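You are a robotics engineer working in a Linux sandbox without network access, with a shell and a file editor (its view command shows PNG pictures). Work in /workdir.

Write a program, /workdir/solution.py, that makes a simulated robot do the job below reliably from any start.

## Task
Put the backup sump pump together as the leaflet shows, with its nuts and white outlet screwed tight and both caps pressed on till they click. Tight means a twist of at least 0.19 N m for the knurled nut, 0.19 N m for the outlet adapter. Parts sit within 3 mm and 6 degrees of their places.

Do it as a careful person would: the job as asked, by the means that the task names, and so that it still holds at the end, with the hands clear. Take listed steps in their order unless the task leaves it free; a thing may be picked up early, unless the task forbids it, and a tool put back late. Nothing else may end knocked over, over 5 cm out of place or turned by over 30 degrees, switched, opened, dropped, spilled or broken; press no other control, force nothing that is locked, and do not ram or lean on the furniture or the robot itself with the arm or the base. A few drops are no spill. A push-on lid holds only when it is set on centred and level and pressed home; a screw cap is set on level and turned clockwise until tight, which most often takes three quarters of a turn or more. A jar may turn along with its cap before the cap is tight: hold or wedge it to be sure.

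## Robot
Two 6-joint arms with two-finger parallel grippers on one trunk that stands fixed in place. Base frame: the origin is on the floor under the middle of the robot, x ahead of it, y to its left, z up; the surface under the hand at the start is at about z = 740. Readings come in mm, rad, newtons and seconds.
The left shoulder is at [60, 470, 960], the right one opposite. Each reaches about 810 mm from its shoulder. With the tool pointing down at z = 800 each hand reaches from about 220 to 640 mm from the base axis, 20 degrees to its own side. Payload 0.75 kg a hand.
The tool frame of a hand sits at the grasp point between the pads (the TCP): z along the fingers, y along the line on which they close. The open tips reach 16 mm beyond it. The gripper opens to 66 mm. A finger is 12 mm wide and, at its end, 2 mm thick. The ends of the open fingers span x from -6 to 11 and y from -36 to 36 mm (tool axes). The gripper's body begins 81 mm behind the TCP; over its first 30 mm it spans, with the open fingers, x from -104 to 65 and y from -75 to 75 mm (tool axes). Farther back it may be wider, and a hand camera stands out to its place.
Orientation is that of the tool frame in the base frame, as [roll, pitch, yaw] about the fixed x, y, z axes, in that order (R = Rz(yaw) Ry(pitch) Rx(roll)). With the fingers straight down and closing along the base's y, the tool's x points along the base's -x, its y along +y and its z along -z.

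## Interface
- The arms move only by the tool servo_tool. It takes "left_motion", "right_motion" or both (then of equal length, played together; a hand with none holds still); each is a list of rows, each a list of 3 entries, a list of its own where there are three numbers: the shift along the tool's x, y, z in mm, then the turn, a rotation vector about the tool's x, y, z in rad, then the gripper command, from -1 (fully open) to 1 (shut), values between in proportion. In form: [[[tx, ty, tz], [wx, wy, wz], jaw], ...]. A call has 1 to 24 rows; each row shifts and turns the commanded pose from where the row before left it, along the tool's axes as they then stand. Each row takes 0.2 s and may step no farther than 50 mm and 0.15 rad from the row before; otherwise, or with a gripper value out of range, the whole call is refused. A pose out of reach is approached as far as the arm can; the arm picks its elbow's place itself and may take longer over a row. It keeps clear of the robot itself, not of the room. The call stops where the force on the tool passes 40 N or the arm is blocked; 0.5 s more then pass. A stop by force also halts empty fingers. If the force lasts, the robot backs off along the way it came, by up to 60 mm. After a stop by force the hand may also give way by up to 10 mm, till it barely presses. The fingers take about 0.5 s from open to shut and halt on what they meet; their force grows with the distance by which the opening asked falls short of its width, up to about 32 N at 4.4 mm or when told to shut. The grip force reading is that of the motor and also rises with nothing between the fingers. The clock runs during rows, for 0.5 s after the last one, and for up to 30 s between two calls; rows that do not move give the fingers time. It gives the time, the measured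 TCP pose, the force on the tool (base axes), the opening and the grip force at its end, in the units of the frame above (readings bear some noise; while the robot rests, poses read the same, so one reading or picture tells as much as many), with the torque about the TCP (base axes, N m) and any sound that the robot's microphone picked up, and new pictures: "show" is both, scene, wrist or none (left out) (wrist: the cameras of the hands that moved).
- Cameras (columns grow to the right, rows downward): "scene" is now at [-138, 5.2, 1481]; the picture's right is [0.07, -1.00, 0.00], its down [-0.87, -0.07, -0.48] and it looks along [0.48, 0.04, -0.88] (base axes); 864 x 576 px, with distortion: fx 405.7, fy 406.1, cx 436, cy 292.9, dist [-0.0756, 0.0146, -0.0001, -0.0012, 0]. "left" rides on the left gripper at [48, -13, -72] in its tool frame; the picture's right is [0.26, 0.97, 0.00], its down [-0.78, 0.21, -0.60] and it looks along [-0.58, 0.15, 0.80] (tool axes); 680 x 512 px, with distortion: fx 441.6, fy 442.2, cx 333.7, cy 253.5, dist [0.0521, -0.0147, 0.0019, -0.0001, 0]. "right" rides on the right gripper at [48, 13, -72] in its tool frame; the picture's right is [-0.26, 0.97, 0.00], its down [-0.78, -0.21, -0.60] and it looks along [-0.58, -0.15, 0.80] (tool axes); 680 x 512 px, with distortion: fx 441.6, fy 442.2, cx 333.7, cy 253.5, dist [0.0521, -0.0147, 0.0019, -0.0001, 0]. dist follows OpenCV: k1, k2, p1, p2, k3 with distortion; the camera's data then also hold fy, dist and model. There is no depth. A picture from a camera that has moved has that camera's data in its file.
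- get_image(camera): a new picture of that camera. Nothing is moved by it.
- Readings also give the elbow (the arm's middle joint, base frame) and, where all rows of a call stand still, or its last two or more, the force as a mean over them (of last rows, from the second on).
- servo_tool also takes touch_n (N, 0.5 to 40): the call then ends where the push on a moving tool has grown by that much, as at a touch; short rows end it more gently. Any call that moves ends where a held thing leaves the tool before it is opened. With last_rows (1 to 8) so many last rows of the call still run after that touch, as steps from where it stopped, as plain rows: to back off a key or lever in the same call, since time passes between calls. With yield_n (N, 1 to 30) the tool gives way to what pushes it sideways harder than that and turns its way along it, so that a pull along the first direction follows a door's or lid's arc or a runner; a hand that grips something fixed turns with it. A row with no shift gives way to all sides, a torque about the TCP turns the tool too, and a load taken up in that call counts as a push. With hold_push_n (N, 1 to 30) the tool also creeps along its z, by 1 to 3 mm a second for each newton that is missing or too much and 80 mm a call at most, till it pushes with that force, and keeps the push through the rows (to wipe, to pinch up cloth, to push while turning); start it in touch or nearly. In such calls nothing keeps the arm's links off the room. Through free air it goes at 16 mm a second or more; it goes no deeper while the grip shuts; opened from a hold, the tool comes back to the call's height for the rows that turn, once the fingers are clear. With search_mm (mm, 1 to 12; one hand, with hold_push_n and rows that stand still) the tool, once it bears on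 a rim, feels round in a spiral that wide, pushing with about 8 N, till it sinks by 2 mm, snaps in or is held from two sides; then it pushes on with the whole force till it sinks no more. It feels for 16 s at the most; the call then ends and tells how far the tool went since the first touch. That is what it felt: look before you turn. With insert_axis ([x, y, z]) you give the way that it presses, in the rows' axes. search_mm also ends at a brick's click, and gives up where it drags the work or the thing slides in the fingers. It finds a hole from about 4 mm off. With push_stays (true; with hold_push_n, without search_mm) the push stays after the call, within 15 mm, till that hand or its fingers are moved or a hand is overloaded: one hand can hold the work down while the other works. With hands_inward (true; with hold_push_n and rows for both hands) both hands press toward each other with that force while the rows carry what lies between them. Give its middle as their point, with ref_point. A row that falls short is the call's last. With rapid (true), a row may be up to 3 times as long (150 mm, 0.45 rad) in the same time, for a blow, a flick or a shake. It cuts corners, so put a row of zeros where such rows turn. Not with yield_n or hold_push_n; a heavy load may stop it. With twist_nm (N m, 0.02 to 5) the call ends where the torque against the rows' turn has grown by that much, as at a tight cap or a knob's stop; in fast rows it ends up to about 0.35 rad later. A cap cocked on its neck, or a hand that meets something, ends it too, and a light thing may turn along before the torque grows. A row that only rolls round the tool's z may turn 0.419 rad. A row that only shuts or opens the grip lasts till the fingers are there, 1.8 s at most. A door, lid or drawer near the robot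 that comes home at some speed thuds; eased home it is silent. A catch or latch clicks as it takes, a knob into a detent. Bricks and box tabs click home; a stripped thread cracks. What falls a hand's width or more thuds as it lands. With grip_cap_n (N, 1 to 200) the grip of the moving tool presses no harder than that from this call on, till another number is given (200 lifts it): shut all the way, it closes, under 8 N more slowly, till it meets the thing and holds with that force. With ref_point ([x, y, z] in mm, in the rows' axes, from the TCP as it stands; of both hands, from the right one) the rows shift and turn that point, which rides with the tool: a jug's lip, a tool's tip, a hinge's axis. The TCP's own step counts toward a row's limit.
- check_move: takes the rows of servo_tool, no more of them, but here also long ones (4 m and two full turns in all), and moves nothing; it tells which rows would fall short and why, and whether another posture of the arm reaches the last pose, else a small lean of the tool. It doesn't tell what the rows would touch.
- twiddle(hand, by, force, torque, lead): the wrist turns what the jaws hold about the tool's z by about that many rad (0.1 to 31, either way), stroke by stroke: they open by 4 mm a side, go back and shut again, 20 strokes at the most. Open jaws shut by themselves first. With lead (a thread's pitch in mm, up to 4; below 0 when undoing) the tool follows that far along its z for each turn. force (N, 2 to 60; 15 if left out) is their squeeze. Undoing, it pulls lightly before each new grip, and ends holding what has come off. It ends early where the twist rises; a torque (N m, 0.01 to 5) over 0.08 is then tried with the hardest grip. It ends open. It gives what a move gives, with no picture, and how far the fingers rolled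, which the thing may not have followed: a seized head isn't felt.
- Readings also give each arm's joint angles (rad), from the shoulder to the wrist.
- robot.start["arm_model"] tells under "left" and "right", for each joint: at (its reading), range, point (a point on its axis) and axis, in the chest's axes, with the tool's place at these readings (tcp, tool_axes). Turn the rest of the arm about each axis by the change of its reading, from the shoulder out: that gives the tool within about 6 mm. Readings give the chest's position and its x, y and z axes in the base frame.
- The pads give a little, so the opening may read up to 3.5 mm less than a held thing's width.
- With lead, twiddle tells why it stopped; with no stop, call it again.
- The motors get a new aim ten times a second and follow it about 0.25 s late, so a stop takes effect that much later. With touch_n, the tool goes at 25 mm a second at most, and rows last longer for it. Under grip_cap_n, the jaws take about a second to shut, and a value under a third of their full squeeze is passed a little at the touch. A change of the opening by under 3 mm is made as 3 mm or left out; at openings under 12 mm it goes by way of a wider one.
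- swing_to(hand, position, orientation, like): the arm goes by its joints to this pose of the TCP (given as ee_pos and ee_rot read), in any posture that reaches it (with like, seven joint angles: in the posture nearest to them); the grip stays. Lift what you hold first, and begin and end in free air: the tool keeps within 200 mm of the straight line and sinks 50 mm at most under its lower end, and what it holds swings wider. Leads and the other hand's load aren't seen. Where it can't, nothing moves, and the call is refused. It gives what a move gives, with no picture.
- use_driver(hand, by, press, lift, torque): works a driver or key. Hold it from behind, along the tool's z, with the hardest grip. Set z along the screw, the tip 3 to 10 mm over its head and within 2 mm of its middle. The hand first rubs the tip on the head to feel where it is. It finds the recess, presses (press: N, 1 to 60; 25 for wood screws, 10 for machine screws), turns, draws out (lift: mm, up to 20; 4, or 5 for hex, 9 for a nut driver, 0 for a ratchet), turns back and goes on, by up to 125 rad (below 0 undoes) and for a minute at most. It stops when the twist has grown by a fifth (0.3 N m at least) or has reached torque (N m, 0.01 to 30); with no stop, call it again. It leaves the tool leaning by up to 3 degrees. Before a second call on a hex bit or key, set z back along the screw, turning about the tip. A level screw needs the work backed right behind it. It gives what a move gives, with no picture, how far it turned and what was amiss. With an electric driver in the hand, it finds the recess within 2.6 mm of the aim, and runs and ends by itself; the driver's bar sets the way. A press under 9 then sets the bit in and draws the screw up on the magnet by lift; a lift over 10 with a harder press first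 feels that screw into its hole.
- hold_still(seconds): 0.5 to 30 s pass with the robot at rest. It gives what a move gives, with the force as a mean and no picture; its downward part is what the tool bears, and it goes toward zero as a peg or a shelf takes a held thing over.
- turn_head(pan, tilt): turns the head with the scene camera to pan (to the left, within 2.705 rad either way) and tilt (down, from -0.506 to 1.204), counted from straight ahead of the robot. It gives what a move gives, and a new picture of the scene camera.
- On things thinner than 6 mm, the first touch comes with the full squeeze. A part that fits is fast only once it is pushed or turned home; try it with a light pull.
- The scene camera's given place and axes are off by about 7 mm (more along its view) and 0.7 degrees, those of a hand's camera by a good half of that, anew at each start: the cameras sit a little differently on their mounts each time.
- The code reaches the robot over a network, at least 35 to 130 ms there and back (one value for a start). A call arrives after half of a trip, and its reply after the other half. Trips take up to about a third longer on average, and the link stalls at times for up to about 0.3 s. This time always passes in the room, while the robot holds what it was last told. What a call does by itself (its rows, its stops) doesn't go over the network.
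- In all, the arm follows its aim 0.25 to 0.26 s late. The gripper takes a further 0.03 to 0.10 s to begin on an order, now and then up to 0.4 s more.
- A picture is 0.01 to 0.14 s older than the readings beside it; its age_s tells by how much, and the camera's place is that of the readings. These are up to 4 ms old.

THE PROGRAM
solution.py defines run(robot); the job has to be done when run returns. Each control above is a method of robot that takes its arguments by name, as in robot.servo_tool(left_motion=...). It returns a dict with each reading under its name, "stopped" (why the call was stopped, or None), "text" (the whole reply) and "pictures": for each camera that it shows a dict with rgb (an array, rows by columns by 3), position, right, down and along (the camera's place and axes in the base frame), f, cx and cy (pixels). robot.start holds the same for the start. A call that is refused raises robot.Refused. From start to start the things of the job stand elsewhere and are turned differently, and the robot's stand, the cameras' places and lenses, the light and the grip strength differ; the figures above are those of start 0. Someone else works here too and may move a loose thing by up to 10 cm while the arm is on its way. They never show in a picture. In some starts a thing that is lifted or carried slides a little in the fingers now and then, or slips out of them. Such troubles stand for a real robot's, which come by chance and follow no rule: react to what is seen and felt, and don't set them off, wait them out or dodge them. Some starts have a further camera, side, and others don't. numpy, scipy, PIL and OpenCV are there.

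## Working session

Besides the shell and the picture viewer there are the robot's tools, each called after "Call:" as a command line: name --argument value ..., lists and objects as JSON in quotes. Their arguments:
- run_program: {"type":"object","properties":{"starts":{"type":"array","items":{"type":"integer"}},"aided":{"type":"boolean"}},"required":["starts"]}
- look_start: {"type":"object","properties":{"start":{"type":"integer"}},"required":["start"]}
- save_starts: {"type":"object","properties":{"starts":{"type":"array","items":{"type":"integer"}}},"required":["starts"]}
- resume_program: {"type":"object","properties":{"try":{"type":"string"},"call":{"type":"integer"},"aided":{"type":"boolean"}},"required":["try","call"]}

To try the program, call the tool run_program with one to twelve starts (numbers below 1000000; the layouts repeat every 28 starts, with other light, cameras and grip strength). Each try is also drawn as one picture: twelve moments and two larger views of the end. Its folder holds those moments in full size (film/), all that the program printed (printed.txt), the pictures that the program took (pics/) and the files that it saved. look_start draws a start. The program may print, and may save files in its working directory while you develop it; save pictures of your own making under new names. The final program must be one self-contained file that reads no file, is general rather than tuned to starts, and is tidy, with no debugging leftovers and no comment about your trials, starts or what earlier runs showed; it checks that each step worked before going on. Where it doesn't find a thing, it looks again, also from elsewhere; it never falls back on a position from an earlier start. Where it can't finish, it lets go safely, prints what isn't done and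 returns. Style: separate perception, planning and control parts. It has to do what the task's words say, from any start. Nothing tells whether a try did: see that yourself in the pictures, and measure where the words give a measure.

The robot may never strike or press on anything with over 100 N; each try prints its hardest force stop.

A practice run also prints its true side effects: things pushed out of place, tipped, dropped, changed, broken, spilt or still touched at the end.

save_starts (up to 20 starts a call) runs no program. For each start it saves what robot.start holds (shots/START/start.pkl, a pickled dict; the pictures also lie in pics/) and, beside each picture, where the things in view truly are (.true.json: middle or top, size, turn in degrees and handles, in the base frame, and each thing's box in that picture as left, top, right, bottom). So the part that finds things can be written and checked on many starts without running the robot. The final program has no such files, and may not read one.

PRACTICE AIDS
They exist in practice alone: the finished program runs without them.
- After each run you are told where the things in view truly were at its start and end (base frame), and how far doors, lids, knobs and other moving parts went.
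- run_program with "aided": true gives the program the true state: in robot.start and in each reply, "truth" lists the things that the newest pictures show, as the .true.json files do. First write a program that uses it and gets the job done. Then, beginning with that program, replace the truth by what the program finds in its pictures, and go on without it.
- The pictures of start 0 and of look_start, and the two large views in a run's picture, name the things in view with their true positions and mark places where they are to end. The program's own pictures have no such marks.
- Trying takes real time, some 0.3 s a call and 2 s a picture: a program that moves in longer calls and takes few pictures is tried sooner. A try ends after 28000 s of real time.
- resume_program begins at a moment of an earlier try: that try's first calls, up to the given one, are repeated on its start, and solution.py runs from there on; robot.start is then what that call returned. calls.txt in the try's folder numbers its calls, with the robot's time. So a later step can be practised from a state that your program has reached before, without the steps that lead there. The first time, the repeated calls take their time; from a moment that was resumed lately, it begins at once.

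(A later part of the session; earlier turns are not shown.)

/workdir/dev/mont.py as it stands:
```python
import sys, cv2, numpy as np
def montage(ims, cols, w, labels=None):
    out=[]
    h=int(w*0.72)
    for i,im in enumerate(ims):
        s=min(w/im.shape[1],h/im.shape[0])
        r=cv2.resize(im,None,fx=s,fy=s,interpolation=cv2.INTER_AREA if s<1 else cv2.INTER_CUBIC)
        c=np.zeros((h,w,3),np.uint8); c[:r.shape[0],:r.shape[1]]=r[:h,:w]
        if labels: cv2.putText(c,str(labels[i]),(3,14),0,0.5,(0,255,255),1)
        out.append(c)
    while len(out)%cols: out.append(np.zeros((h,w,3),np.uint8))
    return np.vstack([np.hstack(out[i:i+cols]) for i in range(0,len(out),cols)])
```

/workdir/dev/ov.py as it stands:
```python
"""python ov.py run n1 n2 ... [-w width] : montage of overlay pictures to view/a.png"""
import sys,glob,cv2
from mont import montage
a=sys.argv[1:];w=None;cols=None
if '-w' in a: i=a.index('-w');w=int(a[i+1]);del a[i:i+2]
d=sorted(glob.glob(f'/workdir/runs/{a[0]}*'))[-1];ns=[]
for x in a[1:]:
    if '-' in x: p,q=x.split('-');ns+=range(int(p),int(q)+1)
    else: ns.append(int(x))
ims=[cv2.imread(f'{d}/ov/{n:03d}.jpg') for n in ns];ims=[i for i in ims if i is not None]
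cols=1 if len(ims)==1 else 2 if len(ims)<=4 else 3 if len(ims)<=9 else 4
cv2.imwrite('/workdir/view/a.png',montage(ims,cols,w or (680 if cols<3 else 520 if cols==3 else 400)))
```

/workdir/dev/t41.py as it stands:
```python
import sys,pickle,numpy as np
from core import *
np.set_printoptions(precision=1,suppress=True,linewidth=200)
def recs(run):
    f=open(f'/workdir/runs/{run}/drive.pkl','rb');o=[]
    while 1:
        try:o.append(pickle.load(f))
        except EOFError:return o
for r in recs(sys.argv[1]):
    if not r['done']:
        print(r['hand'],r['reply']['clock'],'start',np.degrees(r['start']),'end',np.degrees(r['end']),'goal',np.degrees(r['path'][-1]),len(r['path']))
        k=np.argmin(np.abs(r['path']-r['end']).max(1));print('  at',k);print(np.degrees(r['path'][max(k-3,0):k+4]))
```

```bash
cd /workdir/dev; cat src/50_plan.py
```

```text
# ======================================================================================
# Planning: holds, free space and paths
# ======================================================================================

JOINT_LOW = np.array([-2.9, -1.6, 0.0, -2.8, 0.18, -2.9])
JOINT_HIGH = np.array([2.9, 1.29, 2.9, 2.8, 2.1, 2.9])
LOWEST_SHOULDER, LEAST_BEND = 1.2, 0.28
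EASY_TORQUE, LIFTING_TORQUE = 11.5, 12.7
DECK = (178.0, 885.0)
LEANS = np.radians([0, 10, 19, 27, 34, 41, 48, 54, -15, -30, -45])
SPINS = turn(Z, np.arange(24) * np.pi / 12)


@dataclass
class Grip:
    """The fingers meet a part this high, this far from their tips and this far from its axis.

    A part that is to be handed over may be taken at one of the lower heights. To be turned over, it is taken at the
    shallow height and depth, which leave room for the fingertips whichever way it rests.
    """
    width: float
    height: float
    depth: float
    offset: float = 0.0
    play: float = 20.0
    lower: tuple = ()
    shallow: tuple = ()
    widest: float = 0.0
    mass: float = 0.0

    @property
    def opening(self):
        return min(self.width + self.play, OPEN)

    def fits(self, width):
        """Whether fingers that have shut to this width hold the part."""
        return self.width - 5 < width < max(self.width, self.widest) + 3

    def holds(self, leans=LEANS, spins=SPINS, height=None, depth=None, tilt=0.0):
        """Tool poses in the part's frame, for each lean and side and for each spin about the part's axis."""
        pinch = shift((depth or self.depth) * UP - PAD_TIP)
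        sides = (self.offset, -self.offset) if self.offset else (0,)
        return np.array([spins @ shift((0, y, height or self.height)) @ turn(X, -np.sign(y) * tilt) @ pointing(0, lean) @ pinch
                         for lean in leans for y in sides])


GRIPS = {
    'housing': Grip(35, 35, 9, offset=58.5, play=18),
    'shaft': Grip(8, 68, 7, play=18, lower=(28,), shallow=(28, 3.5)),
    'impeller': Grip(24, 40, 10, shallow=(36, 5)),
    'ring': Grip(7.3, 4, 3.5, offset=49.3, play=16),
    'motor': Grip(56, 45, 13, mass=0.72),
    'nut': Grip(24.4, 11.5, 5.5, shallow=(9.5, 3.5)),
    'poppet': Grip(11.8, 33, 5.5, shallow=(25, 3.5)),
    'adapter': Grip(43, 37, 9, shallow=(15, 6), widest=51.6),
    'riser': Grip(33.4, 62, 13, lower=(22,), shallow=(45, 8)),
    'rod': Grip(8, 118, 11, lower=(76,), shallow=(76, 3.5)),
    'bumper': Grip(22, 9, 5.5, shallow=(8, 3.5)),
    'float': Grip(48, 33, 11, shallow=(28, 7)),
    'cap': Grip(49.4, 10.5, 6.5, shallow=(9.5, 4)),
    'stop': Grip(20.8, 10.5, 6.5, shallow=(9.5, 3.5)),
}


def part_spheres(shape, pose):
    """Small spheres on the rims of a part's solids."""
    points = [(x, y, z) + radius * direction for x, y, _, radius, low, high in shape.solids
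              for z in np.linspace(low, high, 2 + int((high - low) / 25))
              for direction in heading(np.linspace(0, 2 * np.pi, 4 + int(radius / 3), endpoint=False))]
    return np.c_[carry(pose, np.array(points)), np.zeros(len(points))]


def footprint(shape, pose):
    """Discs (x, y, top, radius) that cover a body as seen from above."""
    top = carry(pose, shape.hull)[:, Z].max()
    return [(*spot(pose, (x, y, z))[:2], top if lies(pose) else pose[2, 3] + high, radius)
            for x, y, _, radius, low, high in shape.solids for z in np.linspace(low, high, 1 + lies(pose) * int(2 + (high - low) / 25))]


def padded(spheres):
    """Radii of a hand's spheres, with an allowance that grows away from the fingertips."""
    return spheres[:, 3] + 0.035 * norm(spheres[:, :3] - FINGERTIP * UP)


class Space:
    """What a hand has to keep clear of: bodies (shape, pose), and the other hand if that is named."""

    def __init__(self, world, bench, but=(), extra=(), other=None):
        self.world, self.bench, self.other = world, bench, other
        self.bodies = [(thing.shape, thing.pose) for thing in world.known(but) if not thing.in_hand] + list(extra)

    def distance(self, points, limit=70.0):
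        """Signed distance of points from all things, the bench top, the tall furniture and the robot's deck."""
        x, _, z = points.T
        nearest = np.minimum(z - TABLE + 3, corner_distance(x - DECK[0], z - DECK[1]))
        nearest = np.minimum(nearest, self.bench.at(self.bench.room, points))
        for shape, pose in self.bodies:
            hull = carry(pose, shape.hull)
            near = np.flatnonzero(((points > hull.min(0) - limit) & (points < hull.max(0) + limit)).all(1))
            nearest[near] = np.minimum(nearest[near], shape.distance(carry(inverse(pose), points[near])))
        if self.other:
            arm = self.world.arms[self.other]
            spheres, local = hand_spheres(self.other, arm.width), carry(inverse(arm.tool()), points)
            near = np.flatnonzero(norm(local) < 300)
            nearest[near] = np.minimum(nearest[near], (cdist(local[near], spheres[:, :3]) - padded(spheres)).min(1))
        return nearest

    def clearance(self, tools, spheres):
        """The least gap of the spheres at each tool pose."""
        centres = carry(tools, spheres[:, :3])
        return (self.distance(centres.reshape(-1, 3)).reshape(centres.shape[:-1]) - padded(spheres)).min(-1)

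    def posture_cost(self, hand, tools):
        """How awkward the arm is at each tool pose: much so if it would fall a little short, infinitely if far."""
        joints, bend = self.world.arms[hand].readings_for(tools)
        shoulder, forearm, wrist, roll = (joints[..., i] for i in (1, 3, 4, 5))
        cost = (6 * np.maximum(0, 0.6 - bend) + 50 * np.maximum(0, shoulder - 1.12) + 0.5 * forearm ** 2 + 0.12 * roll ** 2
                + 2 * np.maximum(0, 0.8 - wrist) + 15 * np.maximum(0, 0.42 - wrist) + 1.2 * tilt_of(tools @ turn(Y, np.pi))
                + 12 * (shoulder > LOWEST_SHOULDER))
        reached = (bend > LEAST_BEND) & ((joints > JOINT_LOW) & (joints < JOINT_HIGH)).all(-1)
        return np.where(reached, cost, np.inf)

    def cost(self, hand, tools, width, rise, mass=0.0):
        """Cost of being at each tool pose, and that much above it, with the fingers this wide; infinite if it can't be."""
        cost = np.maximum(self.posture_cost(hand, tools), self.posture_cost(hand, lift(rise) @ tools))
        if mass:
            cost += 2.5 * np.maximum(0, shoulder_torque(self.world.arms[hand].readings_for(tools)[0], mass) - EASY_TORQUE)
        reached = np.isfinite(cost)
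        cost[reached] += gap_cost(self.clearance(tools[reached], hand_spheres(hand, width)))
        return cost


def gap_cost(gap):
    return np.where(gap > 0.5, 0.35 * np.maximum(0, 7 - gap), 20 - 5 * gap) + np.where(gap > -2, 0, np.inf)


def cheapest(cost):
    return np.unravel_index(np.argmin(cost), np.shape(cost))


def between(start, end, step, angle=0.1):
    """Poses along the straight way from one pose to another, without the first."""
    offset, twist = end[:3, 3] - start[:3, 3], to_twist(inverse(start) @ end)
    count = int(max(norm(offset) / step, norm(twist[3:]) / angle)) + 1
    return np.array([shift(offset * k) @ start @ from_twist(np.r_[0, 0, 0, twist[3:] * k])
                     for k in np.arange(1, count + 1) / count])


def within_reach(arm, tool):
    """A tool pose, drawn towards the shoulder as far as the arm needs."""
    inward = heading(bearing(SHOULDER[arm.hand] - spot(tool, (0, 0, -HAND_LENGTH))))
    options = shift(np.outer(np.arange(0, 200, 2.0), inward)) @ tool
    joints, bend = arm.readings_for(options)
    return options[np.argmax((bend > 0.6 * LEAST_BEND) & (joints[:, 1] < LOWEST_SHOULDER + 0.012))]


def plan_path(space, arm, goal, spheres):
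    """Joint readings along a way to a tool pose: direct if that is clear, else up, over and down."""
    start, best = arm.tool(), (-np.inf, None)
    for height in (0, 800, 830, 870, 910, 950, 1000, 1060):
        up, over = (within_reach(arm, lift(max(0.0, height - tool[2, 3])) @ tool) for tool in (start, goal))
        rising, sinking = (arm.readings_for(between(a, b, 25))[0] for a, b in ((start, up), (over, goal)))
        first, last = rising[-1], arm.readings_for(over)[0]
        count = int(np.abs((last - first) * (1.6, 1.6, 1.2, 1, 1, 0.8)).max() / 0.05) + 1
        joints = np.vstack([rising, np.linspace(first, last, count + 1)[1:], sinking])
        tools = arm.tool(joints)
        from_ends = np.minimum(norm(tools[:, :3, 3] - start[:3, 3]), norm(tools[:, :3, 3] - goal[:3, 3]))
        gaps = space.clearance(np.array([start, *tools]), spheres)
        wanted = np.minimum(min(gaps[0], gaps[-1]) - 2 + 0.12 * from_ends, 28)
        spare = (gaps[1:] - wanted).min()
        best = max(best, (spare, joints), key=lambda option: option[0])
        if spare >= 0:
            break
    return best[1]


FIRST_VIEWS = (((470, 300), 350, -0.1, 1.3), ((640, 220), 430, 0.2, 0.5), ((600, -50), 450, 0.3, -0.3),
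               ((330, -50), 420, 0.0, 0.6), ((340, 170), 400, -0.25, -0.7))


def viewing(hand, targets, distance, lean, spin):
    """Tool poses from which the hand's camera has these points in view, above the gap between the fingers."""
    sight = spot(nominal_mount(hand), unit(np.array([0, -0.25, 1])) * distance)
    return shift(targets) @ pointing(bearing(targets - SHOULDER[hand]), lean) @ turn(Z, spin * SIDE[hand]) @ shift(-sight)


def close_view(space, thing, hands):
    """The hand and the tool pose for a close look at a part; None if no hand gets near it."""
    options = []
    for hand in hands:
        ways = list(itertools.product((180, 220, 270), (-0.3, 0.1, 0.4, 0.7), (-0.7, 0.0, 0.7, 1.3)))
        tools = np.array([viewing(hand, thing.middle, *way) for way in ways])
        eyes = (tools @ nominal_mount(hand))[:, :3, 3]
        sight = space.distance(np.linspace(thing.middle + 25 * UP, eyes, 12).reshape(-1, 3)).reshape(12, -1).min(0)
        cost = space.posture_cost(hand, tools) + 0.04 * np.array(ways)[:, 0] + 0.3 * np.maximum(0, 22 - sight)
        cost[space.clearance(tools, hand_spheres(hand, OPEN)) < 20] = np.inf
        options += [(cost.min(), hand, tools[cost.argmin()])] if np.isfinite(cost.min()) else []
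    return min(options, key=lambda option: option[0], default=[None] * 3)[1:]


def best_view(space, hand, window, interest):
    """The tool pose whose picture, masked like the window, shows most of what is of interest; and how much."""
    points, weights = space.bench.points[::4, ::4].reshape(-1, 3), interest[::4, ::4].ravel()
    points, weights = (values[weights > 0.02 * weights.max()] for values in (points, weights))
    targets = space.bench.points[8::14, 8::14].reshape(-1, 3)
    ways = itertools.product((300, 400), (-0.3, 0.1, 0.5), (-0.7, 0.3, 1.3))
    tools = np.concatenate([viewing(hand, targets, *way) for way in ways])
    tools = tools[space.posture_cost(hand, tools) < 3]
    tools = tools[space.clearance(tools, hand_spheres(hand, OPEN)) > 25]
    gains = well_shown(window, carry(inverse(tools @ nominal_mount(hand)), points)) @ weights
    return gains.max(), tools[gains.argmax()]


# ======================================================================================
# Planning: how each part gets to its seat
# ======================================================================================

RESTAGING, HANDING_OVER = 5.0, 7.0
STROKE_STEP = np.radians(5)
MEETING_PLACE = np.array([370.0, 0.0, 990.0])


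@dataclass
class Seat:
    """A part's place in the frame of the part that takes it, with heights above that place.

    At the entry the two parts first meet, and at the release the fingers let go. A part with a pitch is then screwed
    down, and one that clicks is pressed on.
    """
    name: str
    base: str
    place: tuple
    entry: float
    release: float = 0.0
    pitch: float = 0.0
    clicks: bool = False


SEATS = [
    Seat('shaft', 'housing', (0, 0, 6), 18), Seat('impeller', 'shaft', (0, 0, 18), 58),
    Seat('ring', 'housing', (0, 0, 46), 4, 4), Seat('motor', 'housing', (0, 0, 52), 32),
    *[Seat('nut', 'housing', (x, y, 72), 12, 6, pitch=1.0) for x, y in STUDS],
    Seat('poppet', 'housing', (*OUTLET, 36), 18), Seat('adapter', 'housing', (*OUTLET, 50), 12, 7, pitch=2.2),
    Seat('riser', 'adapter', (0, 0, 25), 22), Seat('rod', 'housing', (*SOCKET, 8), 22),
    Seat('bumper', 'rod', (0, 0, 22), 113, 4), Seat('float', 'rod', (0, 0, 36), 99),
    Seat('cap', 'motor', (0, 0, 62), 11, 3, clicks=True), Seat('stop', 'rod', (0, 0, 125), 10, 2, clicks=True),
]


@dataclass
class Leg:
    """One carry of a part: the hand, its pose in the part's frame, and where to: 'goal', 'bench' or 'hand'."""
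    cost: float
    hand: str = None
    hold: np.ndarray = None
    to: str = 'goal'
    site: np.ndarray = None


def blindness(hand, holds):
    """Cost of holds in which the hand's camera doesn't see the foot of the part."""
    x, y, z = np.moveaxis(inverse(holds @ nominal_mount(hand))[..., :3, 3], -1, 0)
    return 8 * np.clip(np.abs(np.arctan2(y, z)) - 0.42, 0, 0.3)


def delivery_costs(space, thing, goal, rise):
    """For each hand and each of a part's usual holds, the cost of bringing the part down to a goal."""
    grip = GRIPS[thing.name]
    holds = grip.holds()
    costs = np.array([space.cost(hand, goal @ holds, grip.width + 8, rise, grip.mass) + blindness(hand, holds[:, :1]) for hand in SIDE])
    return np.broadcast_to(costs.min(-1, keepdims=True), costs.shape) if thing.shape.round else costs


def first_leg(holds, taking, to_go, sites, tables, last='goal', ends=()):
    """The first carry of the cheapest route, given for each hand and hold the costs of taking a part and of its last carry.

    On the way it may be set down at sites, which have such a table of costs each. The route may also stop at the first sites, the ends.
    """
    target = np.full(to_go.shape, -1)
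    for _ in range(4 * bool(sites)):
        remaining = (tables + to_go).min((1, 2, 3), keepdims=True)
        remaining[:len(ends)] = 0
        onward = tables + remaining + RESTAGING
        target, to_go = np.where(onward.min(0) < to_go, onward.argmin(0), target), np.minimum(onward.min(0), to_go)
    best = cheapest(taking + to_go)
    index = np.broadcast_to(target, taking.shape)[best]
    return Leg((taking + to_go)[best], list(SIDE)[best[0]], holds[best[1:]], *([last] if index < 0 else ['bench', sites[index]]))


def plan_leg(space, thing, to_go, spots=()):
    """The first carry of the cheapest route to a goal, by way of free spots on the bench if that is cheaper."""
    grip = GRIPS[thing.name]
    holds = grip.holds()

    def costs(site):
        return np.array([space.cost(hand, site @ holds, grip.opening, 40, grip.mass) for hand in SIDE])

    taking = costs(thing.pose)
    if not len(spots) or (taking + to_go).min() <= to_go.min() + RESTAGING:
        return first_leg(holds, taking, to_go, [], None)
    tables = np.array([costs(site) for site in spots])
    if thing.shape.round:
        return first_leg(holds, taking, to_go, spots, tables.min(-1, keepdims=True))
< truncated 23 characters >np.roll(table, -k, -1) for table in tables for k in range(0, len(SPINS), 3)])
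    return first_leg(holds, taking, to_go, [site @ spin for site in spots for spin in SPINS[::3]], tables)


def plan_meeting(space, thing, giver, given, to_go):
    """How the other hand takes a part out of the giver's hold: the cost, the part's pose in the air and the new hold."""
    grip, taker = GRIPS[thing.name], OTHER[giver]
    cost = to_go[list(SIDE).index(taker)]
    cost = (cost if thing.name in IN_RACK else np.minimum(cost, 2 * RESTAGING + 4 * np.abs(LEANS)[:, None])).ravel()
    holds, cost = grip.holds().reshape(-1, 4, 4)[np.isfinite(cost)], cost[np.isfinite(cost)]
    giving, taking = hand_spheres(giver, grip.width + 12), hand_spheres(taker, grip.opening)
    gaps = np.full(len(holds), np.inf)
    for giver_back, taker_back in ((0, 0), (0, 25), (0, 55), (25, 0), (55, 0)):
        centres = carry(holds @ lift(-taker_back), taking[:, :3]).reshape(-1, 3)
        distances = cdist(centres, carry(given @ lift(-giver_back), giving[:, :3])) - padded(giving)
        gaps = np.minimum(gaps, (distances.min(1).reshape(len(holds), len(taking)) - padded(taking)).min(1))
    cost = cost + gap_cost(gaps - 2)
    best = np.argsort(cost)[:30]
    if not len(best) or np.isinf(cost[best[0]]):
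        return np.inf, None, None
    aims = np.concatenate([pointing(np.arange(12) * np.pi / 6, lean) for lean in (0.25, 0.6, 0.95, 1.3)])
    tools = (shift(MEETING_PLACE) @ aims[:, None] @ SPINS[::2]).reshape(-1, 4, 4)
    tools = tools[space.posture_cost(giver, tools) < 5]
    takers = tools[:, None] @ inverse(given) @ holds[best]
    crossing = sum(np.maximum(0, 70 - SIDE[hand] * spot(poses, -HAND_LENGTH * UP)[..., 1])
                   for hand, poses in ((giver, tools[:, None]), (taker, takers)))
    total = (space.posture_cost(giver, tools)[:, None] + cost[best] + 0.05 * crossing
             + np.maximum(space.posture_cost(taker, takers), space.posture_cost(taker, takers @ lift(-70))))
    offer, hold = cheapest(total)
    return total.min(), tools[offer] @ inverse(given), holds[best[hold]]


def plan_handover(space, thing, to_go):
    """The cheapest way to pick a part up so that the other hand can take it over."""
    grip, options = GRIPS[thing.name], []
    for hand, height in itertools.product(SIDE, grip.lower):
        holds = grip.holds(height=height)
        costs = space.cost(hand, thing.pose @ holds, grip.opening, 40)
        options += [(row.min(), hand, circuit[row.argmin()]) for row, circuit in zip(costs, holds) if np.isfinite(row.min())]
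    legs = [Leg(cost + HANDING_OVER + plan_meeting(space, thing, hand, hold, to_go)[0], hand, hold, 'hand')
            for cost, hand, hold in options]
    return min(legs, key=lambda leg: leg.cost, default=Leg(np.inf))


def free_spots(space, thing, remoteness, count=8):
    """Poses on the bare bench top with room for the fingers, the least remote first."""
    points = space.bench.points[::3, ::3].reshape(-1, 3)
    points = points[space.bench.at(space.bench.bare, points) > thing.shape.radius + 14]
    for body in space.bodies:
        for x, y, top, radius in footprint(*body):
            points = points[norm(points[:, :2] - (x, y)) > radius + thing.shape.radius + 16 + 0.25 * min(top - TABLE, 160)]
    spots = []
    while len(points) and len(spots) < count:
        spots.append(points[remoteness(points).argmin()])
        points = points[norm(points - spots[-1]) > 55]
    return [shift(place) for place in spots]


def lying_sites(space, thing, spots):
    """The poses at these spots in which a part has room to lie on its side."""
    def has_room(site):
        outline = carry(site, thing.shape.hull) * (1, 1, 0) + (TABLE + 40) * UP
        return space.bench.at(space.bench.bare, outline).min() > 14 and space.distance(outline).min() > 25

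    return list(filter(has_room, (site @ spin @ rest for site in spots for spin in SPINS[::2] for rest in thing.rests[1:2])))


def plan_righting(space, thing, to_go, lay=False):
    """The first carry on the cheapest way to get a fallen part upright, onto the bench or into the other hand.

    With lay, the part is upright, and is to be laid down where it can later be righted.
    """
    grip = GRIPS[thing.name]
    holds = grip.holds(np.radians(np.arange(-175, 180, 10)), SPINS, *grip.shallow)

    def costs(site, most_askew=0.15):
        tools, cost = site @ holds, np.full((2, *holds.shape[:2]), np.inf)
        askew = np.abs(tools[..., 2, 1])
        apt = (askew < most_askew) & (tools[..., 2, 2] < -0.3)
        cost[:, apt] = [space.cost(hand, tools[apt], grip.opening, 40) + 20 * askew[apt] for hand in SIDE]
        return cost

    spots = free_spots(space, thing, lambda points: reach_to(points).max(0), 7)
    spots += free_spots(space, thing, lambda points: norm(points - thing.place) + reach_to(points).min(0), 2)
    ends = [] if thing.name in IN_RACK else spots
    sites, taking = ends + lying_sites(space, thing, spots), costs(thing.pose, 0.6)
    tables = np.array([costs(site).min(-1, keepdims=True) for site in sites]).reshape(-1, 2, len(holds), 1)
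    passing = np.full(tables.shape[1:], np.inf)
    leg = first_leg(holds, taking, passing, sites, tables, ends=ends)
    if leg.cost < 30:
        return leg
    easy = np.minimum(tables.min(0, initial=np.inf), taking.min(-1, keepdims=True)) < 12
    for index, lean, _ in np.argwhere(easy):
        passing[index, lean] = HANDING_OVER + plan_meeting(space, thing, list(SIDE)[index], holds[lean, 0], to_go)[0]
    if lay and sites:
        remaining = (tables + passing).min((1, 2, 3))
        return first_leg(holds, taking, np.full(passing.shape, np.inf), sites, tables + remaining[:, None, None, None], ends=sites)
    return Leg(np.inf) if lay else first_leg(holds, taking, passing, sites, tables, 'hand', ends)


def reach_to(points):
    """Level distances of points from the left and the right shoulder."""
    return np.array([norm((points - shoulder)[..., :2]) for shoulder in SHOULDER.values()])


def plan_route(space, thing, goal, rise):
    """The first carry on the cheapest of all routes to a goal."""
    to_go = delivery_costs(space, thing, goal, rise)
    if thing.fallen:
        leg = plan_righting(space, thing, to_go)
    else:
        spots = [] if thing.name in IN_RACK else free_spots(space, thing, lambda points: reach_to(points).max(0))
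        leg = plan_leg(space, thing, to_go, spots)
        if leg.cost > to_go.min() + HANDING_OVER + 4:
            leg = min(leg, plan_handover(space, thing, to_go), key=lambda option: option.cost)
    note('leg', thing.name, leg.hand, leg.to, leg.cost, 'goal', to_go.min((1, 2)), 'lean', leg.hold is not None and np.degrees(np.pi - tilt_of(leg.hold)))
    return leg


def find_hindrance(world, bench, thing, goal, rise, cost):
    """The neighbour without which a part's route would cost much less; None if there is none."""
    neighbours = sorted((other for other in world.known([thing]) if other.loose), key=lambda other: norm(other.place - thing.place))
    return next((other for other in neighbours[:3]
                 if plan_route(Space(world, bench, [other]), thing, goal, rise).cost < cost - 12), None)


def plan_push(space, thing):
    """The hand, and its pose in a part's frame, whose shut fingertips best press on the part's top."""
    holds = Grip(0, thing.shape.height, 0).holds(LEANS[:6])
    cost = np.array([space.cost(hand, thing.pose @ holds, 0, 30) + 4 * tilt_of(holds @ turn(Y, np.pi)) for hand in SIDE])
    best = cheapest(cost)
    return (list(SIDE)[best[0]], holds[best[1:]]) if np.isfinite(cost[best]) else (None, None)


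def plan_slide(space, arm, thing):
    """The shift along the bench top that brings a heavy part to where the arm that holds it can lift it."""
    grip, tool = GRIPS[thing.name], arm.tool()
    spheres = np.vstack([hand_spheres(arm.hand, grip.width), part_spheres(thing.shape, thing.local)])
    directions = heading(bearing(SHOULDER[arm.hand] - thing.place) + np.radians(np.arange(-45, 46, 15)))
    offsets = directions[:, None] * np.arange(0, 200, 10.0)[:, None]
    tools = shift(offsets) @ tool
    gaps = space.clearance(lift(12) @ tools, spheres)
    free = np.minimum.accumulate(gaps, 1) > min(gaps[0, 0] - 1, 6)
    cost = np.maximum(shoulder_torque(arm.readings_for(tools)[0], grip.mass), LIFTING_TORQUE) + 0.002 * norm(offsets)
    return offsets[cheapest(np.where(free, cost, np.inf))]


def best_spin(space, hand, thing, site, rise):
    """The turn about its axis with which a held part is best brought to a site; None if there is no way."""
    spins = turn(Z, np.arange(48) * np.pi / 24) if thing.shape.round else SPINS[:1]
    tools = site @ spins @ inverse(thing.local)
    cost = space.cost(hand, tools, GRIPS[thing.name].width + 8, rise) + 20 * np.abs(tools[:, 2, 1])
    return spins[cost.argmin()] if np.isfinite(cost.min()) else None


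def plan_stroke(space, name, site):
    """The hand and the tool poses, in the site's frame, of the widest clockwise stroke on a screw part; and its cost."""
    grip, options = GRIPS[name], []
    holds = grip.holds(LEANS[:4], turn(Z, -np.arange(72) * STROKE_STEP)) @ shift((1.5, 0, 0))
    for hand, circuit in itertools.product(SIDE, holds):
        cost = space.cost(hand, site @ circuit, grip.width + 7, 15)
        order = np.roll(np.arange(len(circuit)), -cost.argmax())
        runs, count = ndimage.label(cost[order] < 5.5)
        for run in (order[runs == label] for label in range(1, count + 1)):
            run = run[max(0, len(run) - 29) // 2:][:29]
            options.append((40 / len(run) + 0.5 * cost[run].mean() + 6 * tilt_of(circuit[0] @ turn(Y, np.pi)), hand, circuit[run]))
    return min(options, key=lambda option: option[0], default=(np.inf, None, None))


# ======================================================================================
# Planning: drawing the housing within reach
# ======================================================================================

TUG, TUG_SKEWS, TUG_REACH = 28.0, np.radians([-26, 0, 26]), 695.0
SCREW_REACH, CARRY_REACH = 580.0, 555.0


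def plan_drag(world, bench, stuck=()):
    """The cheapest series of tugs (hand, direction, pose) on the housing, and the parts that are in its way.

    The housing is too heavy to lift, and a hand can only draw it roughly towards its own shoulder.
    """
    housing = world['housing']
    things = world.known([housing])
    discs = np.array([(x, y, TABLE, radius + (24 if thing.shape.radius < 45 else 8), index)
                      for index, thing in enumerate(things) for x, y, _, radius in footprint(thing.shape, thing.pose)]
                     + [(*bench.rest, 72, len(things))])
    prices = [np.inf if thing in stuck or thing.name in ('rack', 'ring', *IN_RACK) else 1.5 + 5 * GRIPS[thing.name].mass
              for thing in things]
    prices, axes = prices + [np.inf], housing.pose[:3, :2]
    screws = np.vstack([STUDS, OUTLET]) @ axes.T

    def depths(place):
        local = (discs[:, :3] - place) @ axes
        return discs[:, 3] - housing.shape.distance(np.c_[local, np.full(len(local), 10.0)])

    def awkwardness(place):
        return ((np.maximum(0, reach_to(place + screws).min(0) - SCREW_REACH) ** 2).sum() / 150
                + np.maximum(0, reach_to(place).min(0) - 520) * 0.01
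                + np.maximum(0, reach_to(place)[np.argmin(reach_to(world['motor'].place))] - CARRY_REACH) ** 2 / 200)

    allowed = np.maximum(depths(housing.place) + 1, 0)
    routes = [(0.0, housing.place, (), frozenset())]
    best = (awkwardness(housing.place), (), frozenset())
    for _ in range(10):
        onward = {}
        for (cost, place, tugs, blockers), hand, skew in itertools.product(routes, SIDE, TUG_SKEWS):
            direction = heading(bearing(SHOULDER[hand] - place) + skew)
            there = place + TUG * direction
            if norm((place - SHOULDER[hand])[:2]) > TUG_REACH or bench.at(bench.margin, there) < 80:
                continue
            met = frozenset(discs[depths(there) > allowed, 4].astype(int)) - blockers
            cost += 0.4 + 0.3 * abs(skew) + sum(prices[index] for index in met) + 0.7 * bool(tugs and tugs[-1][0] != hand)
            cell = (hand, *np.rint(there[:2] / 12))
            if cost < min(best[0], onward.get(cell, (np.inf,))[0]):
                onward[cell] = (cost, there, tugs + ((hand, direction, shift(there - housing.place) @ housing.pose),), blockers | met)
        routes = list(onward.values())
        best = min([best] + [(cost + awkwardness(place), *rest) for cost, place, *rest in routes], key=lambda option: option[0])
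    return best[1], [things[index] for index in best[2]]


def plan_removal(world, bench, thing, reserved, user):
    """The carry that takes a part to a near spot that is clear of reserved bodies and that a hand reaches easily."""
    if thing.fallen:
        return plan_righting(Space(world, bench, extra=reserved), thing, np.full((2, len(LEANS), len(SPINS)), np.inf))
    spots = free_spots(Space(world, bench, [thing], reserved), thing,
                       lambda points: norm(points - thing.place) + 3 * np.maximum(0, reach_to(points)[user] - 560), 6)
    space, legs = Space(world, bench), []
    for rank, site in enumerate(spots):
        site = site @ turn(Z, bearing(thing.pose[:3, 0]))
        leg = plan_leg(space, thing, delivery_costs(Space(world, bench, [thing]), thing, site, 40))
        legs.append(Leg(leg.cost + 0.5 * rank, leg.hand, leg.hold, 'bench', site))
    return min(legs, key=lambda leg: leg.cost, default=Leg(np.inf))


def plan_clearing(world, bench, thing, tugs):
    """The carry that takes a part out of the housing's way, towards the hand that will need it."""
    seat = next(seat for seat in SEATS if seat.name == thing.name)
    way = [(SHAPES['housing'], shift(offset) @ pose) for _, _, pose in tugs for offset in 22 * heading(np.arange(4) * np.pi / 2)]
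    tower = {'adapter': OUTLET, 'rod': SOCKET}.get(seat.base, seat.place[:2])
    return plan_removal(world, bench, thing, way, np.argmin(reach_to(spot(tugs[-1][2], (*tower, 0)))))


def plan_tug(space, hand, direction, last=None):
    """The hold on the chamber's wall for a tug in a direction, best like the last one; None if there is none."""
    housing, grip = space.world['housing'], GRIPS['housing']
    holds = np.concatenate([grip.holds(np.radians(np.arange(-30, 31, 10)), turn(Z, np.arange(48) * np.pi / 24), tilt=tilt)
                            for tilt in (0.07, 0.15)]).reshape(-1, 4, 4)
    tools = housing.pose @ holds
    askew = 1 - unit((spot(tools, PAD_TIP) - housing.place) * (1, 1, 0)) @ direction
    cost = (space.cost(hand, tools, grip.opening, 40) + 14 * askew + 12 * np.abs(tools[:, 2, 1])
            + 4 * np.maximum(0, 1.1 - space.world.arms[hand].readings_for(tools)[1]))
    if last is not None:
        cost += 1.0 * (np.abs(holds - last).max((1, 2)) > 1e-6)
    return holds[cost.argmin()] if cost.min() < 20 else None
```

```bash
cd /workdir/dev; for r in 045_start0 045_start4 045_start21 045_start3; do echo "## $r"; W=150 ./lg $r | grep -E "SETBACK|  stop|REFUSED|HEARD" | head -30; python t41.py $r | grep start; done
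```

```text
## 045_start0
 132.7 SETBACK the cap is not seen where it should be
 174.1 SETBACK the cap is not seen where it should be
 263.8   stop ['chest position: [0.2, 0.1, 959.9]', 'chest axes: [[1.0, 0.0, 0.0], [0.0, 1.0, 0.0], [0.0, 0.0, 1.0]]', 'head pan, tilt: [0.075, 1.068]
 264.5 SETBACK the left arm was stopped on its way
 317.9   HEARD heard: thud, thud
left 264.5 start [ -1.3  35.2  97.6   4.  102.4   1. ] end [ -1.5  20.2  89.7   3.7 125.2   0.7] goal [ 34.7 -33.7 144.2   2.1  65.   97.6] 45
## 045_start4
 228.0 SETBACK the adapter is not seen where it should be
 271.1   HEARD heard: thud, thud, thud, thud
 271.1 SETBACK the adapter is not seen where it should be
## 045_start21
 229.8 SETBACK the housing is not seen where it should be
 480.0 SETBACK the impeller is not seen where it should be
 543.6   HEARD heard: thud, thud
 543.6 SETBACK the impeller is not seen where it should be
## 045_start3
 362.2   stop stopped in row 6 (left hand): the held thing left the tool; the commanded pose is now the measured one F [-0.3, 0.0, 0.8] M [-0.06, 0.09
 363.0 SETBACK the nut is not in the hand
 522.5   HEARD heard: thud
 808.5   stop ['chest position: [0.0, 0.1, 960.1]', 'chest axes: [[1.0, 0.0, 0.0], [0.0, 1.0, 0.0], [0.0, 0.0, 1.0]]', 'head pan, tilt: [0.4, 1.002]']
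 809.3 SETBACK the right arm was stopped on its way
 845.5   HEARD heard: thud
 845.5 SETBACK the bumper is not seen where it should be
 874.1   stop ['chest position: [0.0, 0.1, 960.1]', 'chest axes: [[1.0, 0.0, 0.0], [0.0, 1.0, 0.0], [0.0, 0.0, 1.0]]', 'head pan, tilt: [0.4, 1.002]']
 874.9 SETBACK the right arm was stopped on its way
 896.0   stop ['chest position: [0.0, 0.1, 960.1]', 'chest axes: [[1.0, 0.0, 0.0], [0.0, 1.0, 0.0], [0.0, 0.0, 1.0]]', 'head pan, tilt: [0.4, 1.002]']
 896.9 SETBACK the right arm was stopped on its way
 946.0   HEARD heard: thud, thud
1068.9 SETBACK the bumper is not seen where it should be
left 363.0 start [-40.1  21.9 127.6 -18.8  42.5 -24.6] end [-40.1  14.7 127.4 -17.   48.9 -27.4] goal [-40.   14.9 127.2 -17.   49.7 -27.1] 5
right 809.3 start [32.9 45.8 83.6  0.9 94.1  0.8] end [ 33.1  27.3  70.7   1.5 125.3   2.1] goal [  57.6   57.8   62.8   48.1   69.8 -115.6] 48
right 874.9 start [ 49.1   2.   93.1   2.8 100.5  52.6] end [ 21.2  36.1  42.1  31.5 125.5 -74.2] goal [  11.9   62.7   47.9   28.2  102.7 -141.1] 60
right 896.9 start [ 49.   26.5  58.1   1.9 111.2  50.1] end [ 25.4  39.4  37.2  26.4 125.3 -56.5] goal [  12.    62.7   47.8   28.1  102.7 -141.1] 59
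```

```bash
cd /workdir/dev; W=170 ./lg 045_start0 | awk '$1+0>124 && $1+0<320'; echo; W=170 ./lg 045_start4 | awk '$1+0>210 && $1+0<275'; echo;  W=170 ./lg 045_start21 | awk '$1+0>459 && $1+0<545'
```

```text
 125.1 [real 105] CHECKPOINT survey call 31 125.1_5351_-3511
 125.1 [real 105] ===== topple cap 1
 125.1 topple cap 1 8.1 True
 132.7     pic 24 left seen float housing adapter | miss riser1
 132.7 SETBACK the cap is not seen where it should be
 134.9 search [] right 82.51 [ 317.3 -130.3  937.5]
 149.8     pic 25 right seen bumper motor ring nut housing impeller | miss riser1
 149.8 search [] right 27.7 [ 403.5 -191.   904.2]
 156.6     pic 26 right seen bumper motor nut ring nut housing impeller | miss riser1
 156.6 topple cap 1 8.1 True
 174.1     pic 27 left seen float housing riser adapter | miss
 174.1 SETBACK the cap is not seen where it should be
 176.3 search ['cap'] right 82.51 [ 317.3 -130.3  937.5]
 191.2     pic 28 right seen bumper motor ring nut housing impeller | miss
 191.2 search ['cap'] right 27.71 [ 403.5 -191.   904.2]
 200.9     pic 29 right seen bumper motor nut ring nut housing impeller | miss
 200.9 search ['cap'] right 9.6 [209.5  -7.2 940.2]
 213.7     pic 30 right seen bumper motor nut cap ring nut housing | miss
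 234.5     pic 31 left seen cap | miss
 234.5   inspected cap (array([672.5, 468.7, 750. ]), 0.038997893554980775, 15.318571940098874)
 234.5 topple cap 1 7.94 True
 243.5     pic 32 left seen cap | miss
 245.0     pic 33 left seen cap | miss
 245.0   settle [ 0.3 -1.8  0.2]
 246.7     pic 34 left seen cap | miss
 246.7   settle [ 0.2  0.9 -0. ]
 248.3   shut cap 48.6 31.7
 250.1     pic 35 left seen cap | miss
 250.1   in hand [-0.3 -0.  -0.   0.2  0.2  0.3]
 258.2     pic 36 left seen cap impeller | miss
 261.5 search ['cap'] left 63.98 [216.4 569.4 940.7]
 263.8   stop ['chest position: [0.2, 0.1, 959.9]', 'chest axes: [[1.0, 0.0, 0.0], [0.0, 1.0, 0.0], [0.0, 0.0, 1.0]]', 'head pan, tilt: [0.075, 1.068]'] F [1.4, -0.1, -3.
 264.5   anchor None [-0.1 -0.  -0.  -0.   0.   0.1] F [2.3, -0.1, 0.5] M [0.05, 0.07, -0.04]
 264.5 SETBACK the left arm was stopped on its way
 264.5 search ['cap'] left 68.68 [216.4 569.4 940.7]
 265.4   anchor None [ 0.1 -0.   0.  -0.1 -0.  -0. ] F [1.8, -0.4, -0.5] M [0.05, 0.1, 0.0]
 273.6     pic 37 left seen motor cap ring nut housing impeller | miss
 283.8     pic 38 left seen ring cap impeller | miss
 283.8   inspected cap (array([361. , 464. , 750.5]), 179.9539747761594, 8.845529467264647)
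 283.8 search [] left 25.4 [ 389.4  357.  1041.8]
 291.9     pic 39 left seen ring cap impeller | miss
 291.9 topple cap 1 7.89 True
 297.7     pic 40 left seen cap impeller | miss
 299.4     pic 41 left seen cap impeller | miss
 299.4   settle [1.8 0.1 0.2]
 301.1     pic 42 left seen cap impeller | miss
 301.1   settle [-0.   0.3 -0.4]
 302.8   shut cap 48.8 31.9
 304.5     pic 43 left seen cap impeller | miss
 304.5   in hand [ 0.8 -0.  -0.9  0.3 -2.9  0.1]
 315.1     pic 44 left seen cap | miss
 317.9   HEARD heard: thud, thud
 317.9 search ['cap'] left 61.22 [ 276.7  286.8 1054.7]

 211.1 [real 192] ===== topple adapter 1
 211.1 topple adapter 1 8.59 True
 219.4   REGAINED adapter
 219.4     pic 39 left seen motor housing ring cap | miss
 221.5   REGAINED adapter
 221.5     pic 40 left seen motor housing ring cap | miss
 221.5   settle [-0.1  0.3  0.8]
 224.2     pic 41 left seen housing ring | miss adapter1
 224.2   settle [ 0.2 -0.5  0. ]
 226.2   shut adapter 50.7 31.4
 228.0     pic 42 left seen housing | miss adapter1
 228.0 SETBACK the adapter is not seen where it should be
 232.1 search [] right 72.32 [199.8 -24.8 972.3]
 249.7     pic 43 right seen motor ring nut housing impeller | miss adapter1
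 249.7 search [] right 24.78 [ 403.5 -191.   904.2]
 260.8     pic 44 right seen motor stop nut float shaft ring nut nut housing rack impeller | miss adapter1
 260.8 topple adapter 1 5.94 True
 271.1   HEARD heard: thud, thud, thud, thud
 271.1     pic 45 left seen housing ring cap impeller | miss adapter2
 271.1 SETBACK the adapter is not seen where it should be
 271.1 search ['adapter'] left 30.29 [127.2 559.6 940.7]

 460.2     pic 82 left seen motor housing shaft | miss
 460.2   rests [ 0.2  0.  -0.4] tilt 0.3
 460.2    TRUE pump housing in housing [0. 0. 0.] foot [740.0, 824.0] tilt 0 yaw -70.0
 460.2    TRUE impeller shaft in housing [-0.3  0.2  6. ] foot [746.0, 822.0] tilt 0 yaw 5.0
 460.2 [real 459] ===== topple impeller 1
 460.2 topple impeller 1 8.49 True
 471.3   REGAINED impeller
 471.3     pic 83 left seen float motor ring housing | miss riser1
 473.6   REGAINED impeller
 473.6     pic 84 left seen float motor ring | miss housing1 riser2
 473.6   settle [ 1.3 -1.6 -0.5]
 476.4     pic 85 left seen motor float ring housing impeller | miss riser2
 476.4   settle [0.1 0.6 0.2]
 478.2   shut impeller 22.8 32.9
 480.0     pic 86 left seen float motor | miss housing1 impeller1 ring1 riser2
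 480.0 SETBACK the impeller is not seen where it should be
 484.8 search [] right 37.0 [309.7 130.9 888.6]
 505.8 lost riser
 505.8     pic 87 right seen motor shaft ring housing cap | miss impeller1
 505.8 search ['riser'] right 14.69 [266.8 174.6 901.8]
 511.3     pic 88 right seen motor housing ring cap | miss impeller1
 511.3 search ['riser'] right 6.57 [445.9  63.7 888.6]
 516.8     pic 89 right seen motor shaft ring housing cap | miss impeller1
 516.8 search ['riser'] right 6.13 [300.  138.1 904.2]
 522.5     pic 90 right seen housing ring | miss impeller1
 522.5 search ['riser'] right 3.0 [309.7 130.9 888.6]
 528.0     pic 91 right seen motor riser shaft ring housing cap | miss impeller1
 528.0 topple impeller 1 6.27 True
 543.6   HEARD heard: thud, thud
 543.6     pic 92 left seen motor stop nut housing cap | miss impeller2
 543.6 SETBACK the impeller is not seen where it should be
 543.6 search ['impeller'] left 9.81 [ 357.1  368.1 1054.7]
```

```bash
cd /workdir/dev; python ov.py 045_start21 83 86 -w 560; cp ../view/a.png ../view/b.png; python ov.py 045_start4 39 42 -w 560; W=170 ./lg 045_start0 | awk '$1+0<126' | tail -32
```

```text
   0.8   anchor None [ 0.  -0.1  0.1 -0.1 -0.3  0. ] F [4.8, -7.1, 2.1] M [0.13, 0.09, 0.01]
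   9.3   anchor None [ 0.  0. -0.  0.  0.  0.] F [-1.0, -0.8, -1.3] M [0.09, -0.08, 0.03]
  86.4     pic 1 left seen float ring cap | miss
  86.4     pic 2 left seen motor | miss
  86.4     pic 3 left seen float housing motor adapter | miss
  86.4     pic 4 left seen float housing riser adapter | miss
  86.4     pic 5 left seen housing ring motor | miss
  86.4     pic 6 right seen float housing adapter | miss
  86.4     pic 7 right seen motor | miss
  86.4     pic 8 right seen housing motor | miss
  86.4     pic 9 right seen motor cap ring housing impeller | miss
  86.4     pic 10 right seen float housing adapter | miss
  86.4     pic 11 left seen bumper motor adapter nut float ring nut housing | miss
  86.4     pic 12 left seen housing motor | miss
  86.4     pic 13 left seen motor nut adapter float housing | miss
  86.4     pic 14 left seen bumper nut adapter float riser stop nut poppet housing | miss
  86.4     pic 15 left seen bumper motor nut ring nut housing impeller | miss
  86.4     pic 16 right seen bumper adapter nut float stop nut housing | miss
  86.4     pic 17 right seen motor nut rod shaft nut rack | miss
  86.4     pic 18 right seen motor nut shaft housing rack | miss
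  86.4     pic 19 right seen bumper motor cap nut ring nut housing impeller | miss
  86.4     pic 20 right seen bumper adapter nut float rod stop shaft nut housing rack | miss
  86.4 search [] right 187.65 [ 482.8 -396.1 1041.8]
 101.5     pic 21 right seen adapter rod riser stop poppet rack | miss
 101.5 search [] left 185.63 [ 475.   357.4 1041.8]
 118.0     pic 22 left seen ring motor impeller | miss
 118.0 search [] left 111.9 [532.7 522.2 937.5]
 123.9     pic 23 left seen | miss
 125.1 [real 105] CHECKPOINT survey call 31 125.1_5351_-3511
 125.1 [real 105] ===== topple cap 1
 125.1 topple cap 1 8.1 True
```

View /workdir/view/b.png

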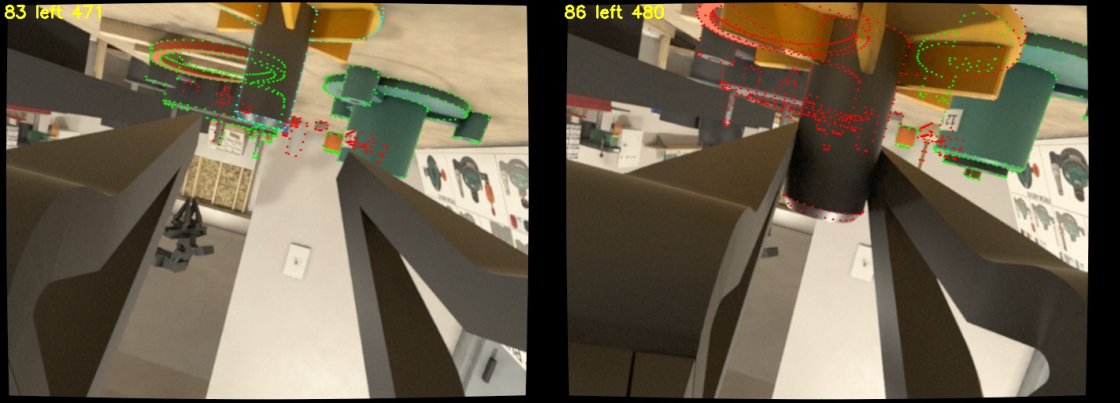

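View /workdir/view/a.png

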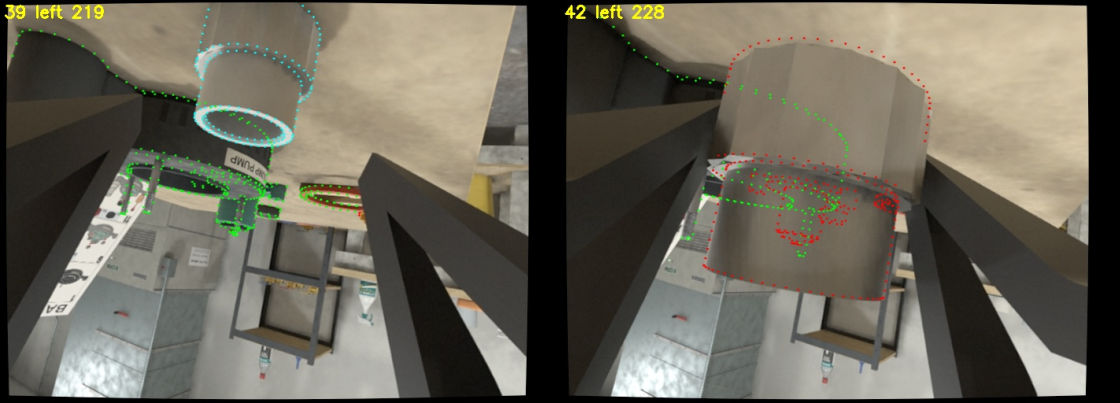

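```bash
cd /workdir/dev; nproc; free -g | head -2; cat y1.py; cat build.py; ls -ld --time-style=full-iso ../runs/045_*/log.txt ../runs/045_*/solution.py; cat src/00_head.py
```

```text
2
               total        used        free      shared  buff/cache   available
Mem:               3           0           3           0           0           3
def run(robot):
    robot=guard(robot,idle=400,total=4200)
    w,extra=begin(robot);steps=w.steps()
    first=extra.get('i',0)
    try:
        for i in range(first,len(steps)):
            s=steps[i];w.persist(*s);checkpoint(w,s[0].__name__+' '+(SEATS[s[1]].name if s[1:] else ''),i=i+1)
    except DeadEnd as e: note('GIVEN UP',e);print('given up',e)
    w.withdraw()
    note('== end')
"""python build.py [devscript|-]: joins src/*.py. With a dev script, that and devlib are appended to ../solution.py; '-' writes the final file."""
import sys,glob,re
txt=''.join(open(f).read() for f in sorted(glob.glob('/workdir/dev/src/*.py')))
open('/workdir/dev/core.py','w').write(txt+'\n\ndef note(*a): pass\ndef snap(*a): pass\ndef mark(*a): pass\ndef tell(*a): pass\ndef hear(*a): pass\ndef drive_log(*a): pass\n')
if len(sys.argv)>1:
    if sys.argv[1]=='-': txt=''.join(l for l in txt.splitlines(True) if not re.match(r'\s*(note|snap|tell|mark)\(',l) and not l.rstrip().endswith('# dev'))
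    else: txt+='\n\n'+open('/workdir/dev/devlib.py').read()+'\n\n'+open(sys.argv[1]).read()
    open('/workdir/solution.py','w').write(txt)
-rw-r--r-- 1 agent agent  79270 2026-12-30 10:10:13.722246459 +0000 ../runs/045_start0/log.txt
-rw-r--r-- 1 agent agent 151262 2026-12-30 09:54:34.139648827 +0000 ../runs/045_start0/solution.py
-rw-r--r-- 1 agent agent  64408 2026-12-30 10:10:17.894246635 +0000 ../runs/045_start21/log.txt
-rw-r--r-- 1 agent agent 151262 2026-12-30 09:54:36.914369322 +0000 ../runs/045_start21/solution.py
-rw-r--r-- 1 agent agent 115184 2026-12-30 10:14:39.482257668 +0000 ../runs/045_start3/log.txt
-rw-r--r-- 1 agent agent 151262 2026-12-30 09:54:36.010276795 +0000 ../runs/045_start3/solution.py
-rw-r--r-- 1 agent agent  50463 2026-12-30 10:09:12.851059860 +0000 ../runs/045_start4/log.txt
-rw-r--r-- 1 agent agent 151262 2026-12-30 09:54:37.406418614 +0000 ../runs/045_start4/solution.py
"""Assemble the backup sump pump with two soft arms and their hand cameras.

The file has five parts: geometry, the parts of the pump, perception, planning and control.
Lengths are in mm and angles in rad; a pose is a 4 x 4 matrix.
"""
import itertools
import re
from copy import copy
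from dataclasses import dataclass
from functools import partial

import cv2
import numpy as np
from scipy import ndimage
from scipy.optimize import least_squares
from scipy.spatial.distance import cdist
from scipy.spatial.transform import Rotation
```

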